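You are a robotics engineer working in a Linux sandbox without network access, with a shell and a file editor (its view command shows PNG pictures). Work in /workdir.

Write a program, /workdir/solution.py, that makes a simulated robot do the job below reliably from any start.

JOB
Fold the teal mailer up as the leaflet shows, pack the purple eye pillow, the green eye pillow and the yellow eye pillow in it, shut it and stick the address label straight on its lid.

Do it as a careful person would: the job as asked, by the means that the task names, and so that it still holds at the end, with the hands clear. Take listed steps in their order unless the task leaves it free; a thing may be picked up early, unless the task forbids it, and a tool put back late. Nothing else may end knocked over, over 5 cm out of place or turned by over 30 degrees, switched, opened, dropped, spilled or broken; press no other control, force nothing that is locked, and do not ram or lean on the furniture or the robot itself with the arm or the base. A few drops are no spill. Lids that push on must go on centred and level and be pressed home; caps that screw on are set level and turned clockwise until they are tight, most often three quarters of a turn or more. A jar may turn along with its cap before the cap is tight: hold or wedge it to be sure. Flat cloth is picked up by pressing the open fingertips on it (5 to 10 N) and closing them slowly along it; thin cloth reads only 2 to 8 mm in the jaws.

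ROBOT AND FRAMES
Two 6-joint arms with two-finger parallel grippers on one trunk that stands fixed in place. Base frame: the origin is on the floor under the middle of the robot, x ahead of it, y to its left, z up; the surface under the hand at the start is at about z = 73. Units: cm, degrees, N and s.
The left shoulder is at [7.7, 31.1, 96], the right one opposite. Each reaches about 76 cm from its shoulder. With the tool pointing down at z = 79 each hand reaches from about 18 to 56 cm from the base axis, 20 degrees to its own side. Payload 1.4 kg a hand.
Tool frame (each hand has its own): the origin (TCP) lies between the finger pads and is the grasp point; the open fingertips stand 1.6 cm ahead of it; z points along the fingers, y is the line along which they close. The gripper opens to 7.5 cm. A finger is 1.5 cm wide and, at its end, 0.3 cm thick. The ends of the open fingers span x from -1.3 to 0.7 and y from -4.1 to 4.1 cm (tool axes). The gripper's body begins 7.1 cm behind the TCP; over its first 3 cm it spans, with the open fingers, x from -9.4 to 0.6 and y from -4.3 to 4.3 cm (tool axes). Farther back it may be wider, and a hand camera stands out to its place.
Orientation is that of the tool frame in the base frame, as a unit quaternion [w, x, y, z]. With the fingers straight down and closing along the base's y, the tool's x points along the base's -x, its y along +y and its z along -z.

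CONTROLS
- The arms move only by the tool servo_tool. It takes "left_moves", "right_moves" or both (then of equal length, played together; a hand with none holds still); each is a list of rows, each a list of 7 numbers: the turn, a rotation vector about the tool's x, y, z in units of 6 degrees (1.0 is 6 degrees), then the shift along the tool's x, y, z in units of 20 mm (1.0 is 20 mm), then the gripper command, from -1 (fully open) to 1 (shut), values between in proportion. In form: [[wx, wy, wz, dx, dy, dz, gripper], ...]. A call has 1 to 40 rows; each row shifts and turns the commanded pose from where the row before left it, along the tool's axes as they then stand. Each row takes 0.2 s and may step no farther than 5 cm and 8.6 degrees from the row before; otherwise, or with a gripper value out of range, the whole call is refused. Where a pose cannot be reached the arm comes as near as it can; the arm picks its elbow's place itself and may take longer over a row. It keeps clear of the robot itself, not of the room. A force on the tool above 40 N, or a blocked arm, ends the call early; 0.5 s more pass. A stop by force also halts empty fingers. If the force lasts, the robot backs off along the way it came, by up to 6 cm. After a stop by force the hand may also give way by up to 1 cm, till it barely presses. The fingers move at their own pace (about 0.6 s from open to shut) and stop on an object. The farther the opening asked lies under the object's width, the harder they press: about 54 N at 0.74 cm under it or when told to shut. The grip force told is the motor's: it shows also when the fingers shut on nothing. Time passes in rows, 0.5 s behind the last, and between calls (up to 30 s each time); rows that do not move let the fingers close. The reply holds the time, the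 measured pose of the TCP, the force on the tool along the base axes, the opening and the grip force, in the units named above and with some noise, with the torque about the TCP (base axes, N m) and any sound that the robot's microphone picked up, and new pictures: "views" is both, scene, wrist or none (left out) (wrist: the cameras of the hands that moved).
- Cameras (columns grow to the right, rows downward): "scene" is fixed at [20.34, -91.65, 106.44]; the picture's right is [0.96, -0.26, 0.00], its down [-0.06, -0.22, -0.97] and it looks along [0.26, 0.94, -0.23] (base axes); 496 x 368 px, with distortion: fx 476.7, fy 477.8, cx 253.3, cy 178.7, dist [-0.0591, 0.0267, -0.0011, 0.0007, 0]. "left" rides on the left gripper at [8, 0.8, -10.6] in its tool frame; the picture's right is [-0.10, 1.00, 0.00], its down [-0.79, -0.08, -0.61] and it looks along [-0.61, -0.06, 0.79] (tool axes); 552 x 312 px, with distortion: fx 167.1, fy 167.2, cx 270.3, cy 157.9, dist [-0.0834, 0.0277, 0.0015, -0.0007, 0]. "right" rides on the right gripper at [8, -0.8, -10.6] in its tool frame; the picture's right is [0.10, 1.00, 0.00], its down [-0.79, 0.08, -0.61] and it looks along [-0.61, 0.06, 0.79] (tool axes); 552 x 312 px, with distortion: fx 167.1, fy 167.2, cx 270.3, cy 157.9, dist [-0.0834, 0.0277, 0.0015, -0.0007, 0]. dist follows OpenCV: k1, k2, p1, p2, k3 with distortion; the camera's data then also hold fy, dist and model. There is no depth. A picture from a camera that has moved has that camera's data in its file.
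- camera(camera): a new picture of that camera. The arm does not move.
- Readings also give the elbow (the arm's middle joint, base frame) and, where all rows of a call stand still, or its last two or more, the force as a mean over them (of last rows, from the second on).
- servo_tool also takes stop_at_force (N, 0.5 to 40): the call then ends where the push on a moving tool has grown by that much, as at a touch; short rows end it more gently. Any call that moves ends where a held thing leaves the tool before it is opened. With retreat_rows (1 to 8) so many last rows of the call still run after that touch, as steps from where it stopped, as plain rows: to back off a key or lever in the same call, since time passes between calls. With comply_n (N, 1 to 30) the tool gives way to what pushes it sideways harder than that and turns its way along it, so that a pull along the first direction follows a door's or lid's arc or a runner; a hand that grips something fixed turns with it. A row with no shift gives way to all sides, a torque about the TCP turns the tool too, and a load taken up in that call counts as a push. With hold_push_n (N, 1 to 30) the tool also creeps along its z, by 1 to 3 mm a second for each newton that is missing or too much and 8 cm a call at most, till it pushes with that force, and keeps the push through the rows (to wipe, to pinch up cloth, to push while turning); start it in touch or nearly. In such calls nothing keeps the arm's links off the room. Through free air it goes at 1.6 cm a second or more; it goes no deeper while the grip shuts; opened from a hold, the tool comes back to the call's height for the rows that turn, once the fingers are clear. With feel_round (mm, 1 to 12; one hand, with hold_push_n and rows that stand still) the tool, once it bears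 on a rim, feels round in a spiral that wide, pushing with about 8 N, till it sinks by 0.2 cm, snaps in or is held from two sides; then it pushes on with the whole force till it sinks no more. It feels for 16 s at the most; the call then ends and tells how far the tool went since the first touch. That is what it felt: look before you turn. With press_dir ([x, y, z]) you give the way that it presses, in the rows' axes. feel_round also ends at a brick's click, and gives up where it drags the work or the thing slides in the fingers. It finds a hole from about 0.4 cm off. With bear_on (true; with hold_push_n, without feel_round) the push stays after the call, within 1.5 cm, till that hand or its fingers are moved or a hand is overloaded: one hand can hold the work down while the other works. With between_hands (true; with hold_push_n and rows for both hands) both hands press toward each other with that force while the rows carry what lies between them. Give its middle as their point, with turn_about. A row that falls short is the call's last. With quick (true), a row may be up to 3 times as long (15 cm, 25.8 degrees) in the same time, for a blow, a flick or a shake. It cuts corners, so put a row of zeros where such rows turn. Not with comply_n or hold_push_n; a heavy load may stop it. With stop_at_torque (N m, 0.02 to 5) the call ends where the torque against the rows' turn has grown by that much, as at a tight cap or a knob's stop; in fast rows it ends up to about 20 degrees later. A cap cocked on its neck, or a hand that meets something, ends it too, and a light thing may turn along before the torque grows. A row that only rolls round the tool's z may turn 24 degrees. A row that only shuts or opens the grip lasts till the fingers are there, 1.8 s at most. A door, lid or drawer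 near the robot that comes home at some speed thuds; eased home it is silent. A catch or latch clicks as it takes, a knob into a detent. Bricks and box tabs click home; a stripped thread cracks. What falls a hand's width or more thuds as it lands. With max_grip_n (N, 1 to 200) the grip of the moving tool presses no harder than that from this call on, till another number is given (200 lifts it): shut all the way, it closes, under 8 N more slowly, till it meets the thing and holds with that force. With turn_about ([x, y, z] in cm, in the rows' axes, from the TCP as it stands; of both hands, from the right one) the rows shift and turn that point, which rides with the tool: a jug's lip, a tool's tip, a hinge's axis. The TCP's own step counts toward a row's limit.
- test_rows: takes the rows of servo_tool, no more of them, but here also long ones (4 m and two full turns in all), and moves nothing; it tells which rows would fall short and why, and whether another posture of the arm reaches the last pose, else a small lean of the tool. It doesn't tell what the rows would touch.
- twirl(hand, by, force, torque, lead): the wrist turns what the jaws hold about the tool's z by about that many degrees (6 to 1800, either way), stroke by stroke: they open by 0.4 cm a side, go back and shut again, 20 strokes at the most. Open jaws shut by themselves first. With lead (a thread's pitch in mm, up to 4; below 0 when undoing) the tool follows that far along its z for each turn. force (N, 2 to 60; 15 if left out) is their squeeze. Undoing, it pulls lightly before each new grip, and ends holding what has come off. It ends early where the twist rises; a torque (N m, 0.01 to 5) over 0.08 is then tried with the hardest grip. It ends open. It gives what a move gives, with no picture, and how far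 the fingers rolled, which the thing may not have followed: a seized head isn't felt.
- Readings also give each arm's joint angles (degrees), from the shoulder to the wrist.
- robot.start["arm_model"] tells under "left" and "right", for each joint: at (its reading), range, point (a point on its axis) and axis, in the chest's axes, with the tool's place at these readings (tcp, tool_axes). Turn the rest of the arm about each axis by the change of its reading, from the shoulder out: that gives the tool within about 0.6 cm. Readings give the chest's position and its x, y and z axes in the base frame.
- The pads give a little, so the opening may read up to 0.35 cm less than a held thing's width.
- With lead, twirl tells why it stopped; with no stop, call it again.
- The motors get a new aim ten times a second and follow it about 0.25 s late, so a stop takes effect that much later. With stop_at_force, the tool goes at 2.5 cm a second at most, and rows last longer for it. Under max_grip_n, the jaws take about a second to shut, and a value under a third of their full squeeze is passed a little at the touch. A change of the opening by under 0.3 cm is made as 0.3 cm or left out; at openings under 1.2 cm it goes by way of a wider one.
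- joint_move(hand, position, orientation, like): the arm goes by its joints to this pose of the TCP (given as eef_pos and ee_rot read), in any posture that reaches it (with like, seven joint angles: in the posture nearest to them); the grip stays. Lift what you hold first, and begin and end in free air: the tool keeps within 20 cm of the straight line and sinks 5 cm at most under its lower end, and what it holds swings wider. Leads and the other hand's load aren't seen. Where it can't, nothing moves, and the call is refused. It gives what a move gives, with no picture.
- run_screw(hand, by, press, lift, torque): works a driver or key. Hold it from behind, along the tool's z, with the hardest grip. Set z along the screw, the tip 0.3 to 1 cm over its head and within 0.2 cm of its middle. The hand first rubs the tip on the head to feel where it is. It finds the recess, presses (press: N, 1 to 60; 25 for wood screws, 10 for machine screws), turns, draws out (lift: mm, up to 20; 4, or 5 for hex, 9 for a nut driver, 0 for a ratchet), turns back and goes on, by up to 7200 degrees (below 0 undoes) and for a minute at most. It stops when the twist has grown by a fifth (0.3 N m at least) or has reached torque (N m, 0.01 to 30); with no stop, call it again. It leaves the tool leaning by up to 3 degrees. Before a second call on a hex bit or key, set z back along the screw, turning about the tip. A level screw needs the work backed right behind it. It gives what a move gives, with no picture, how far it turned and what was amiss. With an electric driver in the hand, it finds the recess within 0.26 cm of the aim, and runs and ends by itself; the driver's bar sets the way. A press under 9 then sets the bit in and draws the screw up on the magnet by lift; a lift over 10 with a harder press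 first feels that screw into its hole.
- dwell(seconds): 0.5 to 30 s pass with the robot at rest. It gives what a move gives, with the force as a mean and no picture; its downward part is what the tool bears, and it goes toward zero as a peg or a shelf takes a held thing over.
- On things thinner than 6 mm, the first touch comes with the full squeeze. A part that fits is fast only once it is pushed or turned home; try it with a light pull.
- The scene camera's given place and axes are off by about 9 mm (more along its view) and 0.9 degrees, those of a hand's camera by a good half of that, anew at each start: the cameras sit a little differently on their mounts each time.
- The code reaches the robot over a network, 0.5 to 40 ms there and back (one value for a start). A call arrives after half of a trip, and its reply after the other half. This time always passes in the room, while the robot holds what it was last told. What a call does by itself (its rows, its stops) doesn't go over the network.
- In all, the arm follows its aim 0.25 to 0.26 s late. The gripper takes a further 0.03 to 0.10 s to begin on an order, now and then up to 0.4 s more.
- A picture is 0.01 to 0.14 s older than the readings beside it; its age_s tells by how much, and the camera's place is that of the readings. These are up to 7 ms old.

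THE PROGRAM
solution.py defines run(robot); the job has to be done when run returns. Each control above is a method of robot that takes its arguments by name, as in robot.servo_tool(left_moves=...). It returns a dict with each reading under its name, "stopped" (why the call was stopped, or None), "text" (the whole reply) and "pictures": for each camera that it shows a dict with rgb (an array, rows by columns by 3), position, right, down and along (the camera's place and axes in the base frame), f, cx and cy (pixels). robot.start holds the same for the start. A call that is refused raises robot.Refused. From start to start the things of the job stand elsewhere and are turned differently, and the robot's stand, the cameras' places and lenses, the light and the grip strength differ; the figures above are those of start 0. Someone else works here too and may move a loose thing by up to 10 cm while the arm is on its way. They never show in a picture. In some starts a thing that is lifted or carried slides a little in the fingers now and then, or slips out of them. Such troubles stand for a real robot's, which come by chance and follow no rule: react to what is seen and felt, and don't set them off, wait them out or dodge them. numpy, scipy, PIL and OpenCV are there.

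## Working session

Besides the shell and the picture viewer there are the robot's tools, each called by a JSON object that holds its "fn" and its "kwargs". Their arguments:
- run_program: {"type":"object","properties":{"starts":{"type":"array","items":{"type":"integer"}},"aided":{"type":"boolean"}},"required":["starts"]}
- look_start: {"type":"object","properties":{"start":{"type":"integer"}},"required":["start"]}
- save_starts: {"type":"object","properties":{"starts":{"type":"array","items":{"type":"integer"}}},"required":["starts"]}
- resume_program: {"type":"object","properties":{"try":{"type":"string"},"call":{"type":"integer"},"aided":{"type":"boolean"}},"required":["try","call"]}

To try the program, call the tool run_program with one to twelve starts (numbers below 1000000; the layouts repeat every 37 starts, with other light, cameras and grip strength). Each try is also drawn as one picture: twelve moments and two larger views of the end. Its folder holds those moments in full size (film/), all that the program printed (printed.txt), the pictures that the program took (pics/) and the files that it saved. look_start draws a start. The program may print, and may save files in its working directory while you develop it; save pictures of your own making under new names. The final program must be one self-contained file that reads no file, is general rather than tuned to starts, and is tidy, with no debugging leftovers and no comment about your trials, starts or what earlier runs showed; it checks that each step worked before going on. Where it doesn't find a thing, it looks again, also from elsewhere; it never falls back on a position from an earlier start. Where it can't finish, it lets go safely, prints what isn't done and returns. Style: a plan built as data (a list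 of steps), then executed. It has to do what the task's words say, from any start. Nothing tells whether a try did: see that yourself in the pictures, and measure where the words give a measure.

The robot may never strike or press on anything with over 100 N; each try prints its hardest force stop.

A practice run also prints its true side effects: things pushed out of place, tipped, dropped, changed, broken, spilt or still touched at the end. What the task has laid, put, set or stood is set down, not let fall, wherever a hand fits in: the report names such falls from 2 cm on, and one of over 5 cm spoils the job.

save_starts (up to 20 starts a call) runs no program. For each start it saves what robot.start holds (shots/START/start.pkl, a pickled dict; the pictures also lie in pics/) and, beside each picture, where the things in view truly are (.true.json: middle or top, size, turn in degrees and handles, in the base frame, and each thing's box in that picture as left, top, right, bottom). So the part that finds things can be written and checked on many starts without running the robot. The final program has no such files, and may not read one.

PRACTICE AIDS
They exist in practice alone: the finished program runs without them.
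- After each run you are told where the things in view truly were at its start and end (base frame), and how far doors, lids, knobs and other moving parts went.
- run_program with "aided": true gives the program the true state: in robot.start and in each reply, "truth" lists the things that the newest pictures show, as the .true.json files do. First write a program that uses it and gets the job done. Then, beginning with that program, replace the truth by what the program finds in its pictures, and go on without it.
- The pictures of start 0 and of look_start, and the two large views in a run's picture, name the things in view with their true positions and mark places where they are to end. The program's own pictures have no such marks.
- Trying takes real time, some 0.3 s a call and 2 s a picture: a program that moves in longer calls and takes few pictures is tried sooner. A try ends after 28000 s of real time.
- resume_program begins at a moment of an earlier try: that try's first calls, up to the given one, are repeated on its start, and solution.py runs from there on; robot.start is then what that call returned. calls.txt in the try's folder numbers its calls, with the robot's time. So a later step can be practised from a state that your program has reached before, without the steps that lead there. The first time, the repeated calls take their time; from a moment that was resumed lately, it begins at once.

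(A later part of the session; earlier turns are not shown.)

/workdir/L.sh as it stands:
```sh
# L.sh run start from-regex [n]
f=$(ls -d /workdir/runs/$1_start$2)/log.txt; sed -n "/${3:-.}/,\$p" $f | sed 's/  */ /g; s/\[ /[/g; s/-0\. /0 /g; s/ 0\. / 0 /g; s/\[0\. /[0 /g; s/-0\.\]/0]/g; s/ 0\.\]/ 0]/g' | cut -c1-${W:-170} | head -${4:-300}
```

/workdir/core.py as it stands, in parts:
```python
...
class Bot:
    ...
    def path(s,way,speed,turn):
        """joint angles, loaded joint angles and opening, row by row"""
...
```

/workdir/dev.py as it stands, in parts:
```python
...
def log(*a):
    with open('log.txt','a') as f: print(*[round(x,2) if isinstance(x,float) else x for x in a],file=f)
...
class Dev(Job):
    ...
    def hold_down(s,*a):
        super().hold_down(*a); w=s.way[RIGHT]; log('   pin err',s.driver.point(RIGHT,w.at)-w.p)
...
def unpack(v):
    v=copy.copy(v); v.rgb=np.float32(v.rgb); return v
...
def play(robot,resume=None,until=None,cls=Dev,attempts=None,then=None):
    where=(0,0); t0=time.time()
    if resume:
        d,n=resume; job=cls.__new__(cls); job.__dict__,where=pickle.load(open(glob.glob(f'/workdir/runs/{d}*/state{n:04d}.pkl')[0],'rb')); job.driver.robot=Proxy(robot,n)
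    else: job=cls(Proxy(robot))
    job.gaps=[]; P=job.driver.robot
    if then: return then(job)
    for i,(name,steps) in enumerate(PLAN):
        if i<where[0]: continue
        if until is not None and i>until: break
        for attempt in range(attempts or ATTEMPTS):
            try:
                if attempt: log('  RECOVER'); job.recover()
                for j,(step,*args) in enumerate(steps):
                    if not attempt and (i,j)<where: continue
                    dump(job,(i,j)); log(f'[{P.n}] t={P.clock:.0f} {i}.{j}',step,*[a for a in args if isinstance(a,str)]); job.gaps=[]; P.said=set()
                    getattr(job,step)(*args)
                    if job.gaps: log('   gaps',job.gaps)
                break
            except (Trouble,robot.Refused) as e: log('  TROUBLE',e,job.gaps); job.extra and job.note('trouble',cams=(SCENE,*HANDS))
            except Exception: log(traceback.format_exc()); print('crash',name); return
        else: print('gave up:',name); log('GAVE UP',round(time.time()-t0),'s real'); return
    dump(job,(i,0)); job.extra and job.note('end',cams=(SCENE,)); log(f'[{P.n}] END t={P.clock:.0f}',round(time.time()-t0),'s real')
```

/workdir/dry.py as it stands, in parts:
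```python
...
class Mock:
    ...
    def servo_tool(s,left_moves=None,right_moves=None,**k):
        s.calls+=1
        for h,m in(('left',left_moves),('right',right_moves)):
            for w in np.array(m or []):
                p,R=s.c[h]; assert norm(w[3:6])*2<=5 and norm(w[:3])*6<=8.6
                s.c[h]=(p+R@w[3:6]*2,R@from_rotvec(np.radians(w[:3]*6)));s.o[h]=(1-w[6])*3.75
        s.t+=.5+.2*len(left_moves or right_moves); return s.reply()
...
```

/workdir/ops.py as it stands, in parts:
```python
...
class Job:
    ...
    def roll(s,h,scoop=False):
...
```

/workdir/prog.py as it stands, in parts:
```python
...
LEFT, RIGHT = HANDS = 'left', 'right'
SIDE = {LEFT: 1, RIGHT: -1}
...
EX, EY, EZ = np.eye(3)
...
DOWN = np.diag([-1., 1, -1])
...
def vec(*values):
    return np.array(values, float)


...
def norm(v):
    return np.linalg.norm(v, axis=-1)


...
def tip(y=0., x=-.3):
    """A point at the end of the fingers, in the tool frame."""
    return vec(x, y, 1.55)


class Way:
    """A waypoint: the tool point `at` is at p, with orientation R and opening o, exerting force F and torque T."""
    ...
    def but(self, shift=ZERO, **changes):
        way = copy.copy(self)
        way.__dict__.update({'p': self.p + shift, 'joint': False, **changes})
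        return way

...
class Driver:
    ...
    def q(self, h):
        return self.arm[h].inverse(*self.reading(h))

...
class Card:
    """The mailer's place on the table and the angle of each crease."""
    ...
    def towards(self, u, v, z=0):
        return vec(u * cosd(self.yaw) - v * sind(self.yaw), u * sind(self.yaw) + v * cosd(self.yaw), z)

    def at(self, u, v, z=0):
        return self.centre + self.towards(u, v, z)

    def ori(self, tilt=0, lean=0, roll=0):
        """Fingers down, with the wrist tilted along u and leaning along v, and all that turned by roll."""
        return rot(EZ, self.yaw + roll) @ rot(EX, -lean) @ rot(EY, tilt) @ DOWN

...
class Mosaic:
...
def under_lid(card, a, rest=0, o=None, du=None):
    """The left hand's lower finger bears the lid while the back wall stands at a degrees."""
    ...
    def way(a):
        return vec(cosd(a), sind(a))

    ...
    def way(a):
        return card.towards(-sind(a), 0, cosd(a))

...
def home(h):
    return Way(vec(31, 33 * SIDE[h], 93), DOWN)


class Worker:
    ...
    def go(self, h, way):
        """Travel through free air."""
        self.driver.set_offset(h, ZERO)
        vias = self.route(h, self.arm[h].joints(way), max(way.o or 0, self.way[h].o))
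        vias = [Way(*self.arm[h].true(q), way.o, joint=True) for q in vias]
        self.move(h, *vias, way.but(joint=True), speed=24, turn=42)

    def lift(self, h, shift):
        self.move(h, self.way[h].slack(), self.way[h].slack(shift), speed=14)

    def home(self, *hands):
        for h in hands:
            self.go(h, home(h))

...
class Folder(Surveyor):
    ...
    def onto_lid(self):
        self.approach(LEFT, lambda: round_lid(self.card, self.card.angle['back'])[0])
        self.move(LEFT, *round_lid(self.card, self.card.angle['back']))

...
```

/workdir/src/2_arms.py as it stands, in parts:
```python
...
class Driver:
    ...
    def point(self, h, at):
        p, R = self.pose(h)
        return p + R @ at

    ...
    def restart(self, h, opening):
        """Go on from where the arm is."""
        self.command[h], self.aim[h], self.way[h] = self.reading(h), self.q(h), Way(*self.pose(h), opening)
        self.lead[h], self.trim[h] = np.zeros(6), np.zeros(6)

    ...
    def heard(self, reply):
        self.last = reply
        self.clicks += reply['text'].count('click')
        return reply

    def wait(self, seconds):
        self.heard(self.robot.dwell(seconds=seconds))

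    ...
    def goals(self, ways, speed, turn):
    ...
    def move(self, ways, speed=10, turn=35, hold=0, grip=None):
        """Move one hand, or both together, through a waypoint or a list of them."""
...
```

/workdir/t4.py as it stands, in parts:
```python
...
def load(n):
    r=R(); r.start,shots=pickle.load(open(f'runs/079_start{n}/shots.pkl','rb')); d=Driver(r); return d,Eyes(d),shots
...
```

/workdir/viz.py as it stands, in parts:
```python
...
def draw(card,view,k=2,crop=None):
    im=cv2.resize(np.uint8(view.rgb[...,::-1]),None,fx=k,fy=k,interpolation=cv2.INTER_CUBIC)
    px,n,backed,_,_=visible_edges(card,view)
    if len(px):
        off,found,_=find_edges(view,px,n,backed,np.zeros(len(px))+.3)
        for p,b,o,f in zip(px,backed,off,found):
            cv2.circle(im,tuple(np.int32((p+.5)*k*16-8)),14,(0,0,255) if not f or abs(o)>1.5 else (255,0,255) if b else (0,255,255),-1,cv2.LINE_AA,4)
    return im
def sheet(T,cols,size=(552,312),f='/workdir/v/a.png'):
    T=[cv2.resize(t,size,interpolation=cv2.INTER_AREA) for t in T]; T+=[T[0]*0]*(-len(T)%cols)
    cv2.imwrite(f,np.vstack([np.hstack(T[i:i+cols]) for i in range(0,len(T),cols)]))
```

{"fn": "resume_program", "kwargs": {"try": "080_start33", "call": 232, "aided": true}}

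```text
start 33: the program ran to its end; ended at 368 s after 26 calls; force stops 1, the hardest at 40 N; side effects: order box front is still touched; picture: runs/083_start33/film.png
truly, at the start (base frame, cm): teal mailer middle [36.3, 3.8, 73.1], turned -73.0 degrees; eye pillow middle [31.7, 41.1, 73.9], turned 156.0 degrees; teal mailer inside top [36.7, 4.0, 73.3], turned -73.0 degrees; eye pillow middle [44.2, 46.1, 73.9], turned 35.0 degrees; eye pillow middle [64.2, 37.3, 73.9], turned -163.0 degrees; address label middle [56.3, -27.4, 80.5], turned -70.0 degrees; teal mailer front wall middle [26.9, 0.9, 73.1], turned to 0.0 degrees (shut 90.0, open 0.0); teal mailer left inner wall middle [30.0, 24.1, 73.1], turned to 0.0 degrees (shut 90.0, open 0.0); teal mailer left wall top middle [31.1, 20.7, 73.1], turned to 0.0 degrees (shut 90.0, open 0.0); teal mailer right front ear middle [31.0, -11.9, 73.1], turned to -0.0 degrees (shut 90.0, open 0.0); teal mailer left outer wall middle [32.1, 17.3, 73.1], turned to 0.0 degrees (shut 90.0, open 0.0); teal mailer left back ear middle [41.6, 19.6, 73.1], turned to 0.0 degrees (shut 90.0, open 0.0); teal mailer right outer wall middle [40.5, -9.6, 73.1], turned to 0.0 degrees (shut 90.0, open 0.0); teal mailer left front ear middle [23.0, 13.8, 73.1], turned to -0.0 degrees (shut 90.0, open 0.0); teal mailer right wall top middle [41.5, -13.1, 73.1], turned to 0.0 degrees (shut 90.0, open 0.0); teal mailer right inner wall middle [42.6, -16.4, 73.1], turned to 0.0 degrees (shut 90.0, open 0.0)
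truly, at the end (base frame, cm): teal mailer middle [43.7, 2.9, 73.1], turned -84.0 degrees; eye pillow middle [31.7, 41.1, 73.9], turned 156.0 degrees; teal mailer inside top [44.1, 3.0, 73.3], turned -84.0 degrees; eye pillow middle [44.2, 46.1, 73.9], turned 35.0 degrees; eye pillow middle [64.2, 37.3, 73.9], turned -163.0 degrees; address label middle [56.3, -27.4, 80.5], turned -70.0 degrees; teal mailer right front ear middle [38.3, -11.2, 76.3], turned to 0.9 degrees (shut 90.0, open 0.0); teal mailer front wall middle [36.8, 2.2, 76.4], turned to 84.9 degrees (shut 90.0, open 0.0); teal mailer right outer wall middle [45.2, -11.1, 73.2], turned to 0.2 degrees (shut 90.0, open 0.0); teal mailer right wall top middle [45.6, -14.7, 73.2], turned to 0.7 degrees (shut 90.0, open 0.0); teal mailer right inner wall middle [45.9, -17.5, 75.2], turned to 37.5 degrees (shut 90.0, open 0.0); teal mailer left front ear middle [36.5, 15.5, 76.4], turned to 21.9 degrees (shut 90.0, open 0.0); teal mailer right back ear middle [53.1, -9.6, 76.0], turned to -12.3 degrees (shut 90.0, open 0.0); teal mailer back wall middle [51.0, 3.7, 76.3], turned to 76.4 degrees (shut 90.0, open 0.0); teal mailer left wall top middle [41.8, 20.5, 73.2], turned to -0.0 degrees (shut 90.0, open 0.0); teal mailer left inner wall middle [41.4, 24.0, 73.2], turned to -0.0 degrees (shut 90.0, open 0.0)
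truly, parts that move: teal mailer front wall turns from 90 (shut) to 0 (open) degrees: 0 at the start, 0 to 84.9 on the way, 84.9 at the end; teal mailer left inner wall turns from 90 (shut) to 0 (open) degrees: 0 at the start, 0 to 0 on the way, -0 at the end; teal mailer left wall top turns from 90 (shut) to 0 (open) degrees: 0 at the start, 0 to 0 on the way, -0 at the end; teal mailer right front ear turns from 90 (shut) to 0 (open) degrees: -0 at the start, -0 to 2.1 on the way, 0.9 at the end; teal mailer left outer wall turns from 90 (shut) to 0 (open) degrees: 0 at the start, 0 to 0.1 on the way, 0 at the end; teal mailer left back ear turns from 90 (shut) to 0 (open) degrees: 0 at the start, -28.9 to 0.1 on the way, -12.5 at the end; teal mailer right outer wall turns from 90 (shut) to 0 (open) degrees: 0 at the start, -0.8 to 2.7 on the way, 0.2 at the end; teal mailer left front ear turns from 90 (shut) to 0 (open) degrees: -0 at the start, -0 to 44.7 on the way, 21.9 at the end
```

```bash
cd /workdir; sh L.sh 083 33 | sed 's/Lfe.*//'
```

```text
 look#0 r 223/16 [43.4 1.8 6. ] err [0 -0.1 -0.8] front=33 
air F [1. 0 0] T [0 0 -0.1] err [-0.6 -0.5 -1. ] o 7.43
1cm F [-1. -2. 3.] T [0.1 -0.1 0 ] err [-0.9 -0.8 -0.8] o 7.43
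0 F [-2. 0 6.] T [0 -0.2 0 ] err [-0.6 -0.7 0 ] o 7.43
F9 F [-2. -1. 14.] T [0 -0.5 0 ] err [-0.8 -0.7 -0.1] o 7.43
6.8 F [-2. 0 14.] T [0 -0.5 0 ] err [-0.6 -0.8 -0.1] o 6.81
 note#2 [43.4 1.9 5.9] 0 front=29 
6.1 F [-2. 0 12.] T [0 -0.4 0 ] err [-0.7 -0.9 -0.1] o 6.1
 note#3 [43.3 1.9 5.9] 0 front=29 
5.4 F [-2. 0 14.] T [0 -0.5 0.1] err [-0.9 -0.8 -0.1] o 5.57
 note#4 [43.3 1.9 5.9] 0 front=31 
 STOP stopped in row 1 (right hand): the held thing left the tool; the comma of 1
4.7 F [-4. -2. 18.] T [-0.1 -0.5 -0.1] err [-1.1 -0.7 0.4] o 4.6
 note#5 [43.5 2. 5.9] 0 front=37 
4.0 F [-4. -1. 21.] T [-0.1 -0.6 0 ] err [-1.4 -0.7 0.6] o 4.37
 note#6 [43.5 2. 5.9] 0 front=40 
3.3 F [-5. -1. 22.] T [0 -0.6 0 ] err [-1.5 -0.6 1. ] o 3.68
 note#7 [43.8 2. 4.9] 0 front=45 
2.6 F [-7. -3. 25.] T [0.1 -0.6 0.1] err [-1.6 -0.6 1.5] o 2.94
 note#8 [43.8 2. 4.9] 0 front=52 
1.9 F [-6. -4. 26.] T [0.1 -0.6 0.1] err [-1.1 -0.5 2. ] o 2.12
 note#9 [44.1 2.1 4.9] 0 front=62 back=77 
shut F [-2. 0 20.] T [0.1 -0.2 -0.1] err [0.9 -0.1 1. ] o 0.21
 note#10 [44.6 2.4 5.9] 0 front=85 back=76 
```

```bash
cd /workdir; cat > solution.py <<'E'
import sys; sys.path.insert(0,'/workdir')
from dev import *
def f(j):
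    d=j.driver
    def rep(t,h): w=j.way[h]; log(t,h,'t',d.last['clock'],'err',(d.point(h,w.at)-w.p).round(2),'dq',d.q(h)-d.aim[h])
    def tour(h):
        for w in (home(h),Way(vec(40,12*SIDE[h],90),Card(0,0,0).ori(-20,0,40)),home(h)): j.go(h,w); rep('go',h)
    for h in HANDS:
        tour(h); p,R=d.command[h]
        r=d.heard(d.robot.joint_move(hand=h,position=p.tolist(),orientation=np.roll(Rotation.from_matrix(R).as_quat(),1).tolist())); log(r['text'][:200].replace('\n',' | ')); rep('jm',h)
        tour(h)
np.set_printoptions(precision=2)
def run(robot): play(robot,resume=('080_start33',232),then=f)
E
```

```text
(no output)
```

{"fn": "resume_program", "kwargs": {"try": "080_start33", "call": 232}}

```text
start 33: the program ran to its end; ended at 375 s after 14 calls; force stops 0; side effects: none; picture: runs/084_start33/film.png
truly, at the start (base frame, cm): teal mailer middle [36.3, 3.8, 73.1], turned -73.0 degrees; eye pillow middle [31.7, 41.1, 73.9], turned 156.0 degrees; teal mailer inside top [36.7, 4.0, 73.3], turned -73.0 degrees; eye pillow middle [44.2, 46.1, 73.9], turned 35.0 degrees; eye pillow middle [64.2, 37.3, 73.9], turned -163.0 degrees; address label middle [56.3, -27.4, 80.5], turned -70.0 degrees; teal mailer front wall middle [26.9, 0.9, 73.1], turned to 0.0 degrees (shut 90.0, open 0.0); teal mailer left inner wall middle [30.0, 24.1, 73.1], turned to 0.0 degrees (shut 90.0, open 0.0); teal mailer left wall top middle [31.1, 20.7, 73.1], turned to 0.0 degrees (shut 90.0, open 0.0); teal mailer right front ear middle [31.0, -11.9, 73.1], turned to -0.0 degrees (shut 90.0, open 0.0); teal mailer left outer wall middle [32.1, 17.3, 73.1], turned to 0.0 degrees (shut 90.0, open 0.0); teal mailer left back ear middle [41.6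, 19.6, 73.1], turned to 0.0 degrees (shut 90.0, open 0.0); teal mailer right outer wall middle [40.5, -9.6, 73.1], turned to 0.0 degrees (shut 90.0, open 0.0); teal mailer left front ear middle [23.0, 13.8, 73.1], turned to -0.0 degrees (shut 90.0, open 0.0); teal mailer right wall top middle [41.5, -13.1, 73.1], turned to 0.0 degrees (shut 90.0, open 0.0); teal mailer right inner wall middle [42.6, -16.4, 73.1], turned to 0.0 degrees (shut 90.0, open 0.0)
truly, at the end (base frame, cm): teal mailer middle [42.5, 2.4, 73.1], turned -83.0 degrees; eye pillow middle [31.7, 41.1, 73.9], turned 156.0 degrees; teal mailer inside top [42.9, 2.5, 73.3], turned -83.0 degrees; eye pillow middle [44.2, 46.1, 73.9], turned 35.0 degrees; address label middle [56.3, -27.4, 80.5], turned -70.0 degrees; teal mailer left inner wall middle [40.1, 23.5, 73.2], turned to -0.0 degrees (shut 90.0, open 0.0); teal mailer left front ear middle [32.4, 14.6, 75.8], turned to 22.2 degrees (shut 90.0, open 0.0); teal mailer left wall top middle [40.5, 20.0, 73.2], turned to -0.0 degrees (shut 90.0, open 0.0); tear bar middle [33.5, -53.0, 75.4], turned -90.0 degrees; teal mailer right inner wall middle [44.9, -17.9, 75.2], turned to 37.9 degrees (shut 90.0, open 0.0); guide rod middle [38.4, -53.0, 75.0], turned -90.0 degrees; teal mailer left lid wing middle [49.8, 15.4, 86.1], turned to 12.1 degrees (shut 90.0, open 0.0); teal mailer right front ear middle [34.9, -12.0, 74.9], turned to 1.0 degrees (shut 90.0, open 0.0); bar holder middle [35.7, -53.0, 74.0], turned -90.0 degrees; teal mailer left outer wall middle [40.9, 16.5, 73.2], turned to 0.0 degrees (shut 90.0, open 0.0); teal mailer right wall top middle [44.5, -15.1, 73.2], turned to 1.0 degrees (shut 90.0, open 0.0)
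truly, parts that move: teal mailer front wall turns from 90 (shut) to 0 (open) degrees: 0 at the start, 0 to 32.7 on the way, 32.7 at the end; teal mailer left inner wall turns from 90 (shut) to 0 (open) degrees: 0 at the start, 0 to 0 on the way, -0 at the end; teal mailer left wall top turns from 90 (shut) to 0 (open) degrees: 0 at the start, 0 to 0 on the way, -0 at the end; teal mailer right front ear turns from 90 (shut) to 0 (open) degrees: -0 at the start, -0 to 1 on the way, 1 at the end; teal mailer left outer wall turns from 90 (shut) to 0 (open) degrees: 0 at the start, 0 to 0 on the way, 0 at the end; teal mailer left back ear turns from 90 (shut) to 0 (open) degrees: 0 at the start, 0 to 0 on the way, 0 at the end; teal mailer right outer wall turns from 90 (shut) to 0 (open) degrees: 0 at the start, 0 to 0.4 on the way, 0.4 at the end; teal mailer left front ear turns from 90 (shut) to 0 (open) degrees: -0 at the start, -0 to 22.2 on the way, 22.2 at the end
```

```bash
cd /workdir; W=260 sh L.sh 084 33
```

```text
go left t 352.9 err [0.24 0.06 0.02] dq [0.23 0.22 -0.35 -0.19 0.43 -0.19]
go left t 355.2 err [0.17 -0.25 0.15] dq [0.28 0.29 -0.76 0.21 0.16 -0.17]
go left t 357.5 err [0.27 -0.25 0.06] dq [0.49 0.25 -0.48 -0.02 -0.17 0.05]
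clock: 358.2 | left_eef_pos: [29.47, 33.39, 93.59] | left_ee_rot: [-0.053, -0.007, 0.998, -0.013] | left_ft_force: [0.5, 0.3, -0.2] | left_torque: [0.0, 0.0, 0.01] | left_opening: 2.97 | left_grip_force: 0.0 | left
jm left t 358.2 err [-0.11 -0.04 0 ] dq [0.09 -0.07 0.11 0.16 0.03 -0.11]
go left t 359.0 err [-0.1 -0.04 0 ] dq [0.09 -0.05 0.09 0.17 0.03 -0.11]
go left t 361.3 err [0.17 0.04 -0.13] dq [-0.17 0.23 -0.02 -0.38 -0.02 -0.23]
go left t 363.7 err [-0.09 0.11 0.16] dq [-0.18 -0.27 -0.07 0.3 0.13 -0.04]
go right t 365.8 err [-0.74 0.27 0.86] dq [2.19 -0.48 -1.05 3.18 3.27 2.61]
go right t 367.5 err [-0.2 0.61 -0.57] dq [1.73 2.92 -3.03 2.84 2.12 1.58]
go right t 369.5 err [-0.72 -0.02 0.83] dq [1.48 -0.44 -1.05 3.03 3.17 2.47]
clock: 370.2 | left_eef_pos: [29.49, 33.51, 93.73] | left_ee_rot: [-0.051, -0.009, 0.999, -0.013] | left_ft_force: [0.4, 0.2, 0.1] | left_torque: [0.01, 0.02, 0.0] | left_opening: 2.97 | left_grip_force: 0.0 | left
jm right t 370.2 err [-0.2 -0.12 0.15] dq [-0.14 -0.28 0.01 0.46 0.37 0.34]
go right t 370.9 err [-0.21 -0.12 0.15] dq [-0.15 -0.3 0.03 0.46 0.37 0.34]
go right t 372.9 err [-0.03 0.32 0.3 ] dq [0.38 -0.02 -0.68 0.57 -0.06 0.28]
go right t 374.8 err [-0.1 -0.18 0.33] dq [-0.24 -0.1 -0.61 0.92 0.26 -0.11]
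```

```bash
cd /workdir; for s in 30 12 33 2; do echo "== $s"; grep -E "^\[|STOP" runs/080_start$s/log.txt | grep -B1 STOP | grep -v '^--' | cut -c1-90 | sed 's/stopped in//; s/  */ /g'; done; grep -h -o "stopped in row.*" runs/0[0-7]*/printed.txt runs/0[0-7]*/log.txt 2>/dev/null | sed 's/row [0-9]*//' | cut -c1-330 | sort | uniq -c | sort -rn | head -4
```

```text
== 30
== 12
== 33
[162] t=265 6.0 raise_front
 STOP row 6 (left hand): the force on the tool passed its limit at 40 N (the
[232] t=351 7.0 clamp_front
 STOP row 11 (right hand): the force on the tool passed its limit at 40 N (t
[248] t=373 7.0 clamp_front
 STOP row 4 (right hand): the force on the tool passed its limit at 40 N (th
== 2
[189] t=306 6.0 raise_front
 STOP row 7 (left hand): the force on the tool passed its limit at 40 N (the
[225] t=350 6.0 raise_front
 STOP row 7 (left hand): the force on the tool passed its limit at 40 N (the
      4 stopped in  (right hand): the held thing left the tool; the commanded pose is now the measured one
      2 stopped in  (left hand): the held thing left the tool; the commanded pose is now the measured one
      1 stopped in  (right hand): the held thing left the tool; the commanded pose is now the measured one ['stopped in row 7 (right hand): the held thing left the tool; the commanded pose is now the measured one']
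      1 stopped in  (right hand): the held thing left the tool; the commanded pose is now the measured one ['stopped in row 5 (right hand): the held thing left the tool; the commanded pose is now the measured one']
```

```bash
cd /workdir; cat > solution.py <<'E'
import sys; sys.path.insert(0,'/workdir')
from dev import *
def f(j):
    d=j.driver; r=d.robot
    def rep(t,h): w=j.way[h]; log(t,h,'err',(d.point(h,w.at)-w.p).round(2),'dq',d.q(h)-d.aim[h],'F',vec(*d.last[h+'_ft_force']).round())
    def jm(h): p,R=d.command[h]; d.heard(r.joint_move(hand=h,position=p.tolist(),orientation=np.roll(Rotation.from_matrix(R).as_quat(),1).tolist()))
    j.go(LEFT,Way(vec(40,22,77),DOWN,0,tip())); rep('air',LEFT)
    j.hold_down(.5,-6,(-22,-25),20); rep('pin',RIGHT)
    x=d.heard(r.servo_tool(left_moves=[[0,0,0,0,0,.5,1]]*8,stop_at_force=8)); log(x['stopped']); rep('after',RIGHT); d.restart(LEFT,0); d.wait(1); rep('wait',RIGHT); rep('wait',LEFT)
    j.lift(LEFT,6*EZ); rep('lifted',LEFT)
    if norm(vec(*d.last['right_ft_force']))<10: d.restart(RIGHT,0); log('restarted')
    j.lift(RIGHT,6*EZ); rep('lifted',RIGHT)
    jm(RIGHT); rep('jm',RIGHT)
    j.hold_down(.5,-6,(-22,-25),10); rep('pin',RIGHT)
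    try: jm(RIGHT); rep('jm in touch',RIGHT); d.wait(1); rep('wait',RIGHT)
    except Exception as e: log(repr(e))
    j.lift(RIGHT,6*EZ); rep('lifted',RIGHT)
    j.hold_down(.5,-6,(-22,-25),20); rep('pin',RIGHT)
    j.move(LEFT,Way(vec(40,22,75),DOWN,0,tip()))
    try: j.move(LEFT,Way(vec(40,22,73),DOWN,0,tip(),F=-48*EZ))
    except Trouble as e: log(d.last['stopped'])
    rep('after',RIGHT); rep('after',LEFT); d.wait(1); rep('wait',RIGHT); rep('wait',LEFT)
    for h in HANDS: j.lift(h,6*EZ); rep('lifted',h)
np.set_printoptions(precision=2)
def run(robot): play(robot,resume=('080_start27',53),then=f)
E
```

```text
(no output)
```

{"fn": "resume_program", "kwargs": {"try": "080_start27", "call": 53}}

```text
start 27: the program ran to its end; ended at 128 s after 25 calls; force stops 1, the hardest at 45 N; side effects: none; picture: runs/085_start27/film.png
truly, at the start (base frame, cm): teal mailer middle [32.0, 13.1, 73.1], turned -92.0 degrees; eye pillow middle [29.2, 44.8, 73.9], turned -113.0 degrees; teal mailer inside top [32.4, 13.1, 73.3], turned -92.0 degrees; eye pillow middle [58.1, 33.1, 73.9], turned -156.0 degrees; eye pillow middle [45.4, 41.1, 73.9], turned -178.0 degrees; address label middle [58.6, -29.9, 80.5], turned -68.0 degrees; teal mailer right outer wall middle [31.4, -1.0, 73.1], turned to 0.0 degrees (shut 90.0, open 0.0); teal mailer right wall top middle [31.3, -4.6, 73.1], turned to 0.0 degrees (shut 90.0, open 0.0); teal mailer left inner wall middle [32.8, 34.3, 73.1], turned to 0.0 degrees (shut 90.0, open 0.0); teal mailer right front ear middle [21.7, 0.0, 73.1], turned to -0.0 degrees (shut 90.0, open 0.0); teal mailer right inner wall middle [31.2, -8.1, 73.1], turned to 0.0 degrees (shut 90.0, open 0.0); teal mailer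 left wall top middle [32.7, 30.8, 73.1], turned to 0.0 degrees (shut 90.0, open 0.0); teal mailer left outer wall middle [32.5, 27.2, 73.1], turned to 0.0 degrees (shut 90.0, open 0.0); teal mailer left front ear middle [22.7, 27.0, 73.1], turned to -0.0 degrees (shut 90.0, open 0.0); teal mailer right back ear middle [41.2, -0.7, 73.1], turned to 0.0 degrees (shut 90.0, open 0.0); teal mailer front wall middle [22.1, 13.5, 73.1], turned to 0.0 degrees (shut 90.0, open 0.0)
truly, at the end (base frame, cm): teal mailer middle [32.0, 13.2, 73.1], turned -92.0 degrees; eye pillow middle [29.2, 44.8, 73.9], turned -113.0 degrees; teal mailer inside top [32.4, 13.2, 73.3], turned -92.0 degrees; eye pillow middle [58.1, 33.1, 73.9], turned -156.0 degrees; eye pillow middle [45.4, 41.1, 73.9], turned -178.0 degrees; address label middle [58.6, -29.9, 80.5], turned -68.0 degrees; teal mailer left back ear middle [42.3, 26.3, 73.2], turned to 0.1 degrees (shut 90.0, open 0.0); teal mailer left outer wall middle [32.6, 27.3, 73.2], turned to 0.1 degrees (shut 90.0, open 0.0); teal mailer right outer wall middle [31.5, -0.9, 73.2], turned to 0.0 degrees (shut 90.0, open 0.0); teal mailer back wall middle [41.9, 12.8, 73.1], turned to -0.0 degrees (shut 90.0, open 0.0); teal mailer left wall top middle [32.7, 30.8, 73.2], turned to -0.0 degrees (shut 90.0, open 0.0); teal mailer right wall top middle [31.3, -4.5, 73.2], turned to -0.0 degrees (shut 90.0, open 0.0); teal mailer front wall middle [22.2, 13.5, 73.2], turned to 0.0 degrees (shut 90.0, open 0.0); teal mailer right front ear middle [21.7, 0.1, 73.2], turned to 0.0 degrees (shut 90.0, open 0.0); teal mailer right back ear middle [41.3, -0.7, 73.2], turned to 0.0 degrees (shut 90.0, open 0.0); teal mailer left inner wall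 middle [32.9, 34.4, 73.2], turned to -0.0 degrees (shut 90.0, open 0.0)
truly, parts that move: teal mailer right outer wall turns from 90 (shut) to 0 (open) degrees: 0 at the start, 0 to 0 on the way, 0 at the end; teal mailer right wall top turns from 90 (shut) to 0 (open) degrees: 0 at the start, 0 to 0 on the way, -0 at the end; teal mailer left inner wall turns from 90 (shut) to 0 (open) degrees: 0 at the start, 0 to 0 on the way, -0 at the end; teal mailer right front ear turns from 90 (shut) to 0 (open) degrees: -0 at the start, -0 to -0 on the way, 0 at the end; teal mailer right inner wall turns from 90 (shut) to 0 (open) degrees: 0 at the start, 0 to 0 on the way, -0 at the end; teal mailer left wall top turns from 90 (shut) to 0 (open) degrees: 0 at the start, 0 to 0 on the way, -0 at the end; teal mailer left outer wall turns from 90 (shut) to 0 (open) degrees: 0 at the start, 0 to 0.1 on the way, 0.1 at the end; teal mailer left front ear turns from 90 (shut) to 0 (open) degrees: -0 at the start, -0 to -0 on the way, -0 at the end
```

```bash
cd /workdir; W=260 sh L.sh 085 27 | grep -v 'look\|pin err'
```

```text
air left err [0.13 -0.13 -0.04] dq [-0.01 -0.03 0.1 -0.47 -0.34 0.05] F [-1. 0 0]
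 !! right hand out of reach, approached as far as the arm can: row 3 (row 3: the arm would meet the robot's body; short by 0.9 cm and 
pin right err [-0.09 -0.06 4.51] dq [0.05 -8.11 -0.89 9.1 0.1 -0.27] F [0 0 0]
 STOP stopped in row 6 (left hand): the force on the tool changed by as much of 8
stopped in row 6 (left hand): the force on the tool changed by as much as was asked; the commanded pose now lies on the row's line, as far along as the tool got
after right err [-0.06 -0.08 4.53] dq [-0.01 -8.14 -0.9 9.14 0.07 -0.31] F [-1. 0 1.]
wait right err [-0.06 -0.08 4.53] dq [-0.01 -8.14 -0.9 9.14 0.07 -0.31] F [-1. 0 -1.]
wait left err [-0.01 0.03 0.01] dq [-0.05 0.05 -0.1 0.17 -0.02 -0.05] F [0 1. 0]
lifted left err [0.01 0.07 -0.09] dq [-0.13 0.26 -0.16 0.11 -0.04 -0.03] F [-1. 0 -1.]
restarted
lifted right err [0.03 -0.12 0.01] dq [-0.14 0 -0.2 0.57 -0.01 0.12] F [0 0 0]
jm right err [0.09 -0.01 0.12] dq [-0.07 0.05 -0.54 0.76 0.09 0.04] F [0 0 -1.]
 !! right hand out of reach, approached as far as the arm can: row 7 (row 7: the arm would meet the robot's body; short by 2.3 cm and 
pin right err [-0.01 0.07 0.24] dq [0.02 -0.39 0 0.27 -0.08 0.13] F [0 0 1.]
Refused('it found no way there; nothing moved')
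lifted right err [2.25 2.98 5.35] dq [-0.6 -4.81 1.19 -8.99 -1.29 1. ] F [0 2. -1.]
 !! right hand out of reach, approached as far as the arm can: row 9 (row 9: the arm would meet the robot's body; short by 1.4 cm and 
pin right err [0.07 0.27 0.28] dq [-0.16 -0.26 0.4 -1.15 -0.67 0.33] F [0 1. 2.]
 STOP stopped in row 12 (left hand): the force on the tool passed its limit of 12
stopped in row 12 (left hand): the force on the tool passed its limit at 45 N (the readings are from after the stop); the commanded pose is now the measured one
after right err [0 0 0] dq [0 0 0. 0 0. 0] F [0 0 0]
after left err [0 0 0] dq [0 0 0. 0 0. 0] F [0 0 1.]
wait right err [-0.01 -0.02 -0.02] dq [-0.01 0.01 0.06 -0.07 0 -0.01] F [0 0 -1.]
wait left err [1.02 -0.16 -0.22] dq [-0.01 0.06 -0.12 -2.37 0.09 -0.09] F [0 0 0]
lifted left err [0.38 -0.1 -0.9 ] dq [0.08 0.52 1.15 -3.08 0.02 -0.13] F [2. -1. 0]
lifted right err [-0.03 -0.05 -0.08] dq [-0.01 0.13 -0.19 0.4 -0.01 0 ] F [0 0 -2.]
```

```bash
cd /workdir; cat > solution.py <<'E'
import sys; sys.path.insert(0,'/workdir')
from dev import *
def f(j):
    d=j.driver; r=d.robot
    def rep(t,h): w=j.way[h]; log(t,h,'err',(d.point(h,w.at)-w.p).round(2),'dq',d.q(h)-d.aim[h],'F',vec(*d.last[h+'_ft_force']).round())
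    def jm(h): p,R=d.command[h]; d.heard(r.joint_move(hand=h,position=p.tolist(),orientation=np.roll(Rotation.from_matrix(R).as_quat(),1).tolist()))
    j.hold_down(.5,-6,(-22,-25),20); rep('pin',RIGHT)
    j.onto_lid(); a=j.card.angle['back']; way = under_lid(j.card, a, 180, 0, 0)
    j.move(LEFT, way.but(o=2.5, at=tip(.9))); j.move(LEFT, way, hold=6, grip=3)
    rows,_=d.rows(d.goals({LEFT:[way.but(j.card.towards(0,7,1))]},4,30)); x=d.heard(r.servo_tool(left_moves=rows[LEFT])); log(x['stopped'])
    rep('after',RIGHT); d.restart(LEFT,0); d.wait(1); rep('wait',RIGHT); rep('wait',LEFT)
    j.lift(LEFT,j.card.towards(0,4,1)); rep('lifted',LEFT); jm(LEFT); rep('jm',LEFT)
    if norm(vec(*d.last['right_ft_force']))<10: d.restart(RIGHT,0); log('restarted')
    j.lift(RIGHT,6*EZ); rep('lifted',RIGHT); jm(RIGHT); rep('jm',RIGHT)
    j.hold_down(.5,-6,(-22,-25),10); rep('pin',RIGHT)
    try: jm(RIGHT); rep('jm in touch',RIGHT); d.wait(1); rep('wait',RIGHT)
    except Exception as e: log(repr(e))
    j.lift(RIGHT,6*EZ); rep('lifted',RIGHT)
    j.hold_down(.5,-6,(-22,-25),20); rep('pin',RIGHT)
    j.go(LEFT,Way(j.card.at(0,20,5),DOWN,0,tip()))
    j.move(LEFT,Way(j.card.at(0,20,0),DOWN,0,tip()))
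    try: j.move(LEFT,Way(j.card.at(0,20,0),DOWN,0,tip(),F=-48*EZ))
    except Trouble as e: log(d.last['stopped'])
    rep('after',RIGHT); rep('after',LEFT)
    for _ in range(2): d.wait(1); rep('wait',RIGHT); rep('wait',LEFT)
    for h in HANDS: j.lift(h,6*EZ); rep('lifted',h); jm(h); rep('jm',h)
np.set_printoptions(precision=2)
def run(robot): play(robot,resume=('080_start2',189),then=f)
E
sed -i "s#f'/workdir/runs/{d}\*/state#f'/workdir/runs/{d}/state#" dev.py
```

```text
(no output)
```

{"fn": "resume_program", "kwargs": {"try": "080_start2", "call": 189}}

```text
start 2: the program ran to its end; ended at 356 s after 39 calls; force stops 1, the hardest at 42 N; side effects: order box left dust is still touched; picture: runs/086_start2/film.png
truly, at the start (base frame, cm): teal mailer middle [34.6, -10.1, 73.1], turned -76.0 degrees; eye pillow middle [30.8, 35.8, 73.9], turned -149.0 degrees; teal mailer inside top [35.0, -10.0, 73.3], turned -76.0 degrees; eye pillow middle [41.0, 22.0, 73.9], turned -178.0 degrees; eye pillow middle [56.3, 19.4, 73.9], turned 133.0 degrees; address label middle [54.6, -34.3, 80.5], turned -83.0 degrees; teal mailer front wall middle [25.0, -12.5, 73.1], turned to 0.0 degrees (shut 90.0, open 0.0); teal mailer back wall middle [44.2, -7.6, 73.1], turned to -0.0 degrees (shut 90.0, open 0.0); teal mailer left outer wall middle [31.2, 3.6, 73.1], turned to 0.0 degrees (shut 90.0, open 0.0); teal mailer left front ear middle [21.8, 0.6, 73.1], turned to -0.0 degrees (shut 90.0, open 0.0); teal mailer left inner wall middle [29.4, 10.5, 73.1], turned to 0.0 degrees (shut 90.0, open 0.0); teal mailer right outer wall middle [38.1, -23.7, 73.1], turned to 0.0 degrees (shut 90.0, open 0.0); teal mailer right front ear middle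 [28.5, -25.5, 73.1], turned to -0.0 degrees (shut 90.0, open 0.0); teal mailer left wall top middle [30.3, 7.1, 73.1], turned to 0.0 degrees (shut 90.0, open 0.0); teal mailer left back ear middle [40.8, 5.4, 73.1], turned to 0.0 degrees (shut 90.0, open 0.0); teal mailer right wall top middle [39.0, -27.2, 73.1], turned to 0.0 degrees (shut 90.0, open 0.0)
truly, at the end (base frame, cm): teal mailer middle [31.0, 11.8, 74.5], turned -70.0 degrees; eye pillow middle [31.2, 36.2, 73.9], turned -150.0 degrees; teal mailer inside top [31.4, 11.9, 74.6], turned -70.0 degrees; eye pillow middle [41.6, 36.7, 73.9], turned 178.0 degrees; address label middle [54.6, -34.3, 80.5], turned -83.0 degrees; teal mailer left lid wing middle [41.3, 25.9, 85.3], turned to 66.8 degrees (shut 90.0, open 0.0); teal mailer left back ear middle [35.4, 27.6, 77.0], turned to -7.1 degrees (shut 90.0, open 0.0); teal mailer right outer wall middle [35.9, -1.4, 73.3], turned to 3.9 degrees (shut 90.0, open 0.0); teal mailer right wall top middle [37.2, -4.7, 73.2], turned to 1.1 degrees (shut 90.0, open 0.0); teal mailer right back ear middle [44.5, 2.3, 74.7], turned to 1.7 degrees (shut 90.0, open 0.0); teal mailer lid middle [46.5, 16.7, 82.8], turned to 24.8 degrees (shut 90.0, open 0.0); teal mailer right inner wall middle [38.2, -7.5, 74.9], turned to 34.0 degrees (shut 90.0, open 0.0); teal mailer back wall middle [40.0, 15.0, 76.0], turned to 28.8 degrees (shut 90.0, open 0.0); teal mailer right front ear middle [26.5, -4.2, 73.3], turned to 3.4 degrees (shut 90.0, open 0.0); teal mailer left outer wall middle [26.1, 25.0, 75.9], turned to 0.1 degrees (shut 90.0, open 0.0); teal mailer right lid wing middle [51.0, 5.5, 81.5], turned to -7.1 degrees (shut 90.0, open 0.0)
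truly, parts that move: teal mailer front wall turns from 90 (shut) to 0 (open) degrees: 0 at the start, 0 to 1.4 on the way, 0.5 at the end; teal mailer back wall turns from 90 (shut) to 0 (open) degrees: -0 at the start, -0.2 to 150 on the way, 28.8 at the end; teal mailer left outer wall turns from 90 (shut) to 0 (open) degrees: 0 at the start, 0 to 0.4 on the way, 0.1 at the end; teal mailer left front ear turns from 90 (shut) to 0 (open) degrees: -0 at the start, -0 to 0.3 on the way, 0.3 at the end; teal mailer left inner wall turns from 90 (shut) to 0 (open) degrees: 0 at the start, 0 to 0.1 on the way, 0.1 at the end; teal mailer right outer wall turns from 90 (shut) to 0 (open) degrees: 0 at the start, -0.1 to 4.3 on the way, 3.9 at the end; teal mailer right front ear turns from 90 (shut) to 0 (open) degrees: -0 at the start, -0 to 3.9 on the way, 3.4 at the end; teal mailer left wall top turns from 90 (shut) to 0 (open) degrees: 0 at the start, 0 to 0.1 on the way, 0.1 at the end
```

```bash
cd /workdir; W=260 sh L.sh 086 2 | grep -v 'look\|pin err'
```

```text
pin right err [-0.67 -0.32 -0.17] dq [0.25 -0.46 0.46 1.44 0.61 -0.1 ] F [-1. -2. 23.]
None
after right err [-0.78 1.55 -0.1 ] dq [1.36 0.81 0.27 -1.79 -2.3 1.56] F [0 5. 14.]
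wait right err [-0.77 1.56 -0.1 ] dq [1.37 0.83 0.24 -1.77 -2.29 1.57] F [1. 5. 13.]
wait left err [0.01 0 0.01] dq [0 -0.04 0.05 -0.08 -0.01 -0.06] F [-3. -8. -5.]
lifted left err [-0.01 0.2 -0.13] dq [-0.11 -0.46 0.53 -1.41 0.74 2.01] F [-4. -9. -5.]
jm left err [-0.41 -0.12 -0.49] dq [0.21 0.58 0.29 0.05 0.22 0.68] F [-1. -4. -3.]
lifted right err [-0.26 0.29 0.01] dq [0.2 0.01 0.16 -0.15 -0.76 0.11] F [-1. 0 -1.]
jm right err [-0.15 0.27 0.07] dq [0.19 0.06 -0.23 0.3 -0.57 0.04] F [-1. 0 1.]
pin right err [-0.06 0.19 -0.04] dq [0.43 0.08 -0.04 -0.18 0.47 0.27] F [1. 0 10.]
jm in touch right err [0 0.08 -0.07] dq [0.3 0.04 0.29 -0.66 0.56 0.26] F [1. 0 12.]
wait right err [-0.04 0.12 -0.05] dq [0.33 0.01 0.33 -0.74 0.46 0.2 ] F [-1. 0 11.]
lifted right err [0.06 0.35 0.06] dq [0.34 0.31 -0.62 0.2 0.09 0.39] F [2. 0 -1.]
pin right err [-0.37 -0.44 -0.08] dq [0.26 -0.6 0.55 1.03 1.1 -0.02] F [-2. -3. 24.]
 STOP stopped in row 7 (left hand): the force on the tool passed its limit a of 12
stopped in row 7 (left hand): the force on the tool passed its limit at 42 N (the readings are from after the stop); the commanded pose is now the measured one
after right err [0 0 0] dq [0 0 0. 0 0. 0] F [2. 1. 0]
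after left err [0 0 0] dq [0 0 0. 0 0. 0] F [3. -1. 3.]
wait right err [-0.13 -0.47 -0.35] dq [0.04 0.01 -0.02 1.32 1.15 -0.24] F [0 0 0]
wait left err [0.01 -0.08 -0.02] dq [0.04 -0.05 0.14 -0.24 -0.21 -0.07] F [0 0 3.]
wait right err [-0.13 -0.47 -0.36] dq [0.04 0.02 -0.02 1.3 1.15 -0.24] F [0 0 0]
wait left err [0.01 -0.08 -0.02] dq [0.04 -0.05 0.14 -0.24 -0.21 -0.07] F [0 0 4.]
lifted left err [-0.49 -0.45 -1.02] dq [0.42 1.61 0.31 -0.26 -0.94 -0.21] F [0 0 -2.]
jm left err [-0.28 -0.67 -0.28] dq [0.27 0.59 -0.07 0.29 -1.86 0.03] F [0 0 -2.]
lifted right err [-0.44 -1.11 -0.92] dq [-0.09 0.39 -0.37 3.5 1.84 -0.98] F [-2. -1. 0]
jm right err [0.17 0.01 0.01] dq [-0.04 0.14 -0.32 0.12 0.22 -0.12] F [0 0 0]
```

```bash
cd /workdir; sh L.sh 080 30 '7\.0 clamp' 48; sh L.sh 080 12 '7\.0 clamp' 9
```

```text
[192] t=304 7.0 clamp_front
 look#70 r 263/32 [40.1 1. -4.5] err [-0.1 0.1 -0.9] front=33 Lfe=20 Ri=30 
 gaps [0.23]
[198] t=316 7.1 fold_ear left back
 look#72 l 212/69 [40.3 1. -6.4] err [0.6 0 -1.9] front=86 Lbe=-12(-4) Lw=13(19) Rbe=-12(-3) Ri=29 off [-0.5 0 -0.5]
 look#74 l 203/38 [39.8 0.9 -6.1] err [0 0 -0.6] front=85 back=78 Lbe=0(62) Lw=13 Ri=29 
[206] t=332 7.2 fold_ear left front
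 look#76 l 228/36 [39.9 0.9 -5.9] err [0 0 -0.4] front=85 back=78 Lfe=20 Rbe=-12(-3) Ri=29 
 look#78 l 258/45 [39.8 0.9 -5.8] err [0 0 -0.2] front=85 Lfe=88(84) Lbe=0(62) Lw=13 Ri=29 
[213] t=340 7.3 tap_back
 look#80 l 194/44 [39.8 1. -5.8] err [0 0.1 -0.2] front=85 Lbe=0(61) Lw=13 Ri=29 
 look#82 l 206/41 [39.8 1.1 -5.7] err [0 0.2 -0.1] front=85 Lbe=0(62) Lw=13 Ri=29 
[222] t=352 7.4 hold_ears
 look#84 l 218/44 [39.8 0.7 -5.7] err [-0.1 -0.2 -0.1] front=85 Lfe=87 Lbe=0(60) Lw=13 Ri=29 
 TROUBLE the left hand does not hold the ears [0.05]
 note#86 trouble [39.8 0.9 -5.6] 0 front=88 back=76 Lfe=92
 RECOVER
 look#89 lr 432/36 [40.3 -0.3 -2.5] err [0 -0.1 -0.9] Lfe=70 Lw=13 Ri=29 
[245] t=382 7.0 clamp_front
 look#92 r 244/6 [40.3 -0.3 -2.3] err [0 -0.1 -0.7] front=50 Lfe=70 Lw=13 Ri=29 
 gaps [0.23]
[251] t=393 7.1 fold_ear left back
 look#94 l 248/47 [40.1 -0.2 -3.1] err [0.2 0 -0.6] front=86 Lbe=0(-4) Lw=13 Ri=29 off [-0.5 -0.1 -0.5]
 look#96 l 270/3 [39.9 -0.3 -3. ] err [0 -0.2 -0.4] front=86 back=64 Lfe=70 Lbe=81 Lw=13 Ri=29 
[258] t=406 7.2 fold_ear left front
 look#98 l 339/7 [39.9 -0.3 -3. ] err [0 -0.1 -0.4] front=86 Lfe=70 Rbe=-9 Ri=29 
 look#100 l 337/7 [39.9 -0.2 -3. ] err [0 -0.1 -0.4] front=85 Lfe=93(84) Lbe=81 Lw=13 Rbe=-9 Ri=29 
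[265] t=415 7.3 tap_back
 look#102 l 257/19 [39.9 -0.1 -2.9] err [0 0.1 -0.3] front=85 Lbe=81 Lw=13 Ri=29 off [-0.2 -0.1 0.1]
 look#104 l 245/22 [39.8 -0.1 -2.2] err [0 0 -0.6] front=86 Lbe=81 Lw=13 Ri=29 
[274] t=427 7.4 hold_ears
 look#106 l 282/14 [39.8 -0.2 -2.2] err [-0.1 -0.2 -0.6] front=86 Lfe=93(86) Lbe=81 Lw=13 Ri=29 
 gaps [0.23]
[288] t=449 7.5 fold_ear right back
 look#108 r 232/118 [40.8 3.3 -6.4] err [0.5 0.9 0.1] tilt 4 front=87 back=91 Lfe=88 Lbe=88(95) Lo=4(-0) Lw=13 Rbe=-9 
 look#110 r 171/130 [40.8 3.6 -5.8] err [0.5 1.1 0.8] tilt 4 back=91 Lfe=88 Lbe=88(102) Lo=4(0) Rbe=92(80) 
[295] t=462 7.6 fold_ear right front
 look#112 r 240/110 [40.8 3.5 -5.8] err [0.5 1. 0.8] tilt 4 front=87 back=91 Lfe=88 Lbe=88(102) Lo=4(0) Lw=13(9) 
 look#114 r 228/107 [40.7 3.3 -6.4] err [0.4 0.8 0.2] tilt 4 front=87 Lfe=88 Lbe=88(104) Lo=4(0) Rfe=86 Rbe=91(83) 
[302] t=472 7.7 roll_side right
 look#116 r 193/113 [40.8 3.2 -5.9] err [0.4 0.7 0.7] tilt 4 front=87(82) back=91 Lfe=88 Lbe=88(105) Lo=4 Lw=13 Ri=29 
[309] t=485 7.8 latch_side right
 TROUBLE the right side wall has not locked [0.94]
 note#118 trouble [40.4 3.2 -6.6] 0 front=86 back=91 Lfe=88 Lbe=88 Rfe=90 Rbe=90 Ro=90 Rt=62 Ri=108
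GAVE UP 668 s real
[191] t=315 7.0 clamp_front
 look#64 r 273/13 [40.5 -10.4 -1.7] err [0 0 0.1] front=34 Lfe=18 Lw=11 Ro=0(11) Ri=31(36) 
 gaps [0.26]
[197] t=325 7.1 fold_ear left back
 look#66 l 211/107 [40.6 -10.9 -4. ] err [0.7 -0.4 -1.3] front=86 Lbe=-11 Lw=11 Ro=0(12) Ri=31(26) off [-0.5 0.1 -0.5]
 look#68 l 261/27 [39.8 -10.7 -2.3] err [0 -0.2 0.5] front=86 back=72 Lbe=-11(71) Lw=11 Ro=0(11) Ri=30(26) 
[204] t=339 7.2 fold_ear left front
 look#70 l 285/27 [39.8 -10.7 -2.2] err [0 -0.2 -0.4] front=86 back=72 Lfe=18 Rbe=-11(-7) Ro=0(11) Ri=30(25) 
 look#72 l 330/26 [39.8 -10.6 -2.1] err [0 -0.1 -0.4] front=86 Lfe=87 Lbe=-11(66) Lw=11 Rbe=-11(-7) Ro=0(11) Ri=30(26) 
```

```bash
cd /workdir; cat > show.py <<'E'
"""show.py RUN_S cols idx... : looks with the fitted model drawn (first view, or idx:view)"""
from dev import *; from viz import *
T=[]; d='/workdir/runs/'+sys.argv[1].replace('_','_start')
for a in sys.argv[3:]:
    n,i=(a+':0').split(':')[:2]; L=pickle.load(open(f'{d}/look{int(n):03d}.pkl','rb')); v=unpack(L['views'][int(i)]); v.p,v.R=L['fitted'][int(i)]
    im=draw(L['after'],v); cv2.putText(im,a,(5,30),0,1,(0,255,255),2); T.append(im)
sheet(T,int(sys.argv[2]),(690,390))
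E
python3 show.py 080_30 2 72 74 94 96
```

```text
(no output)
```

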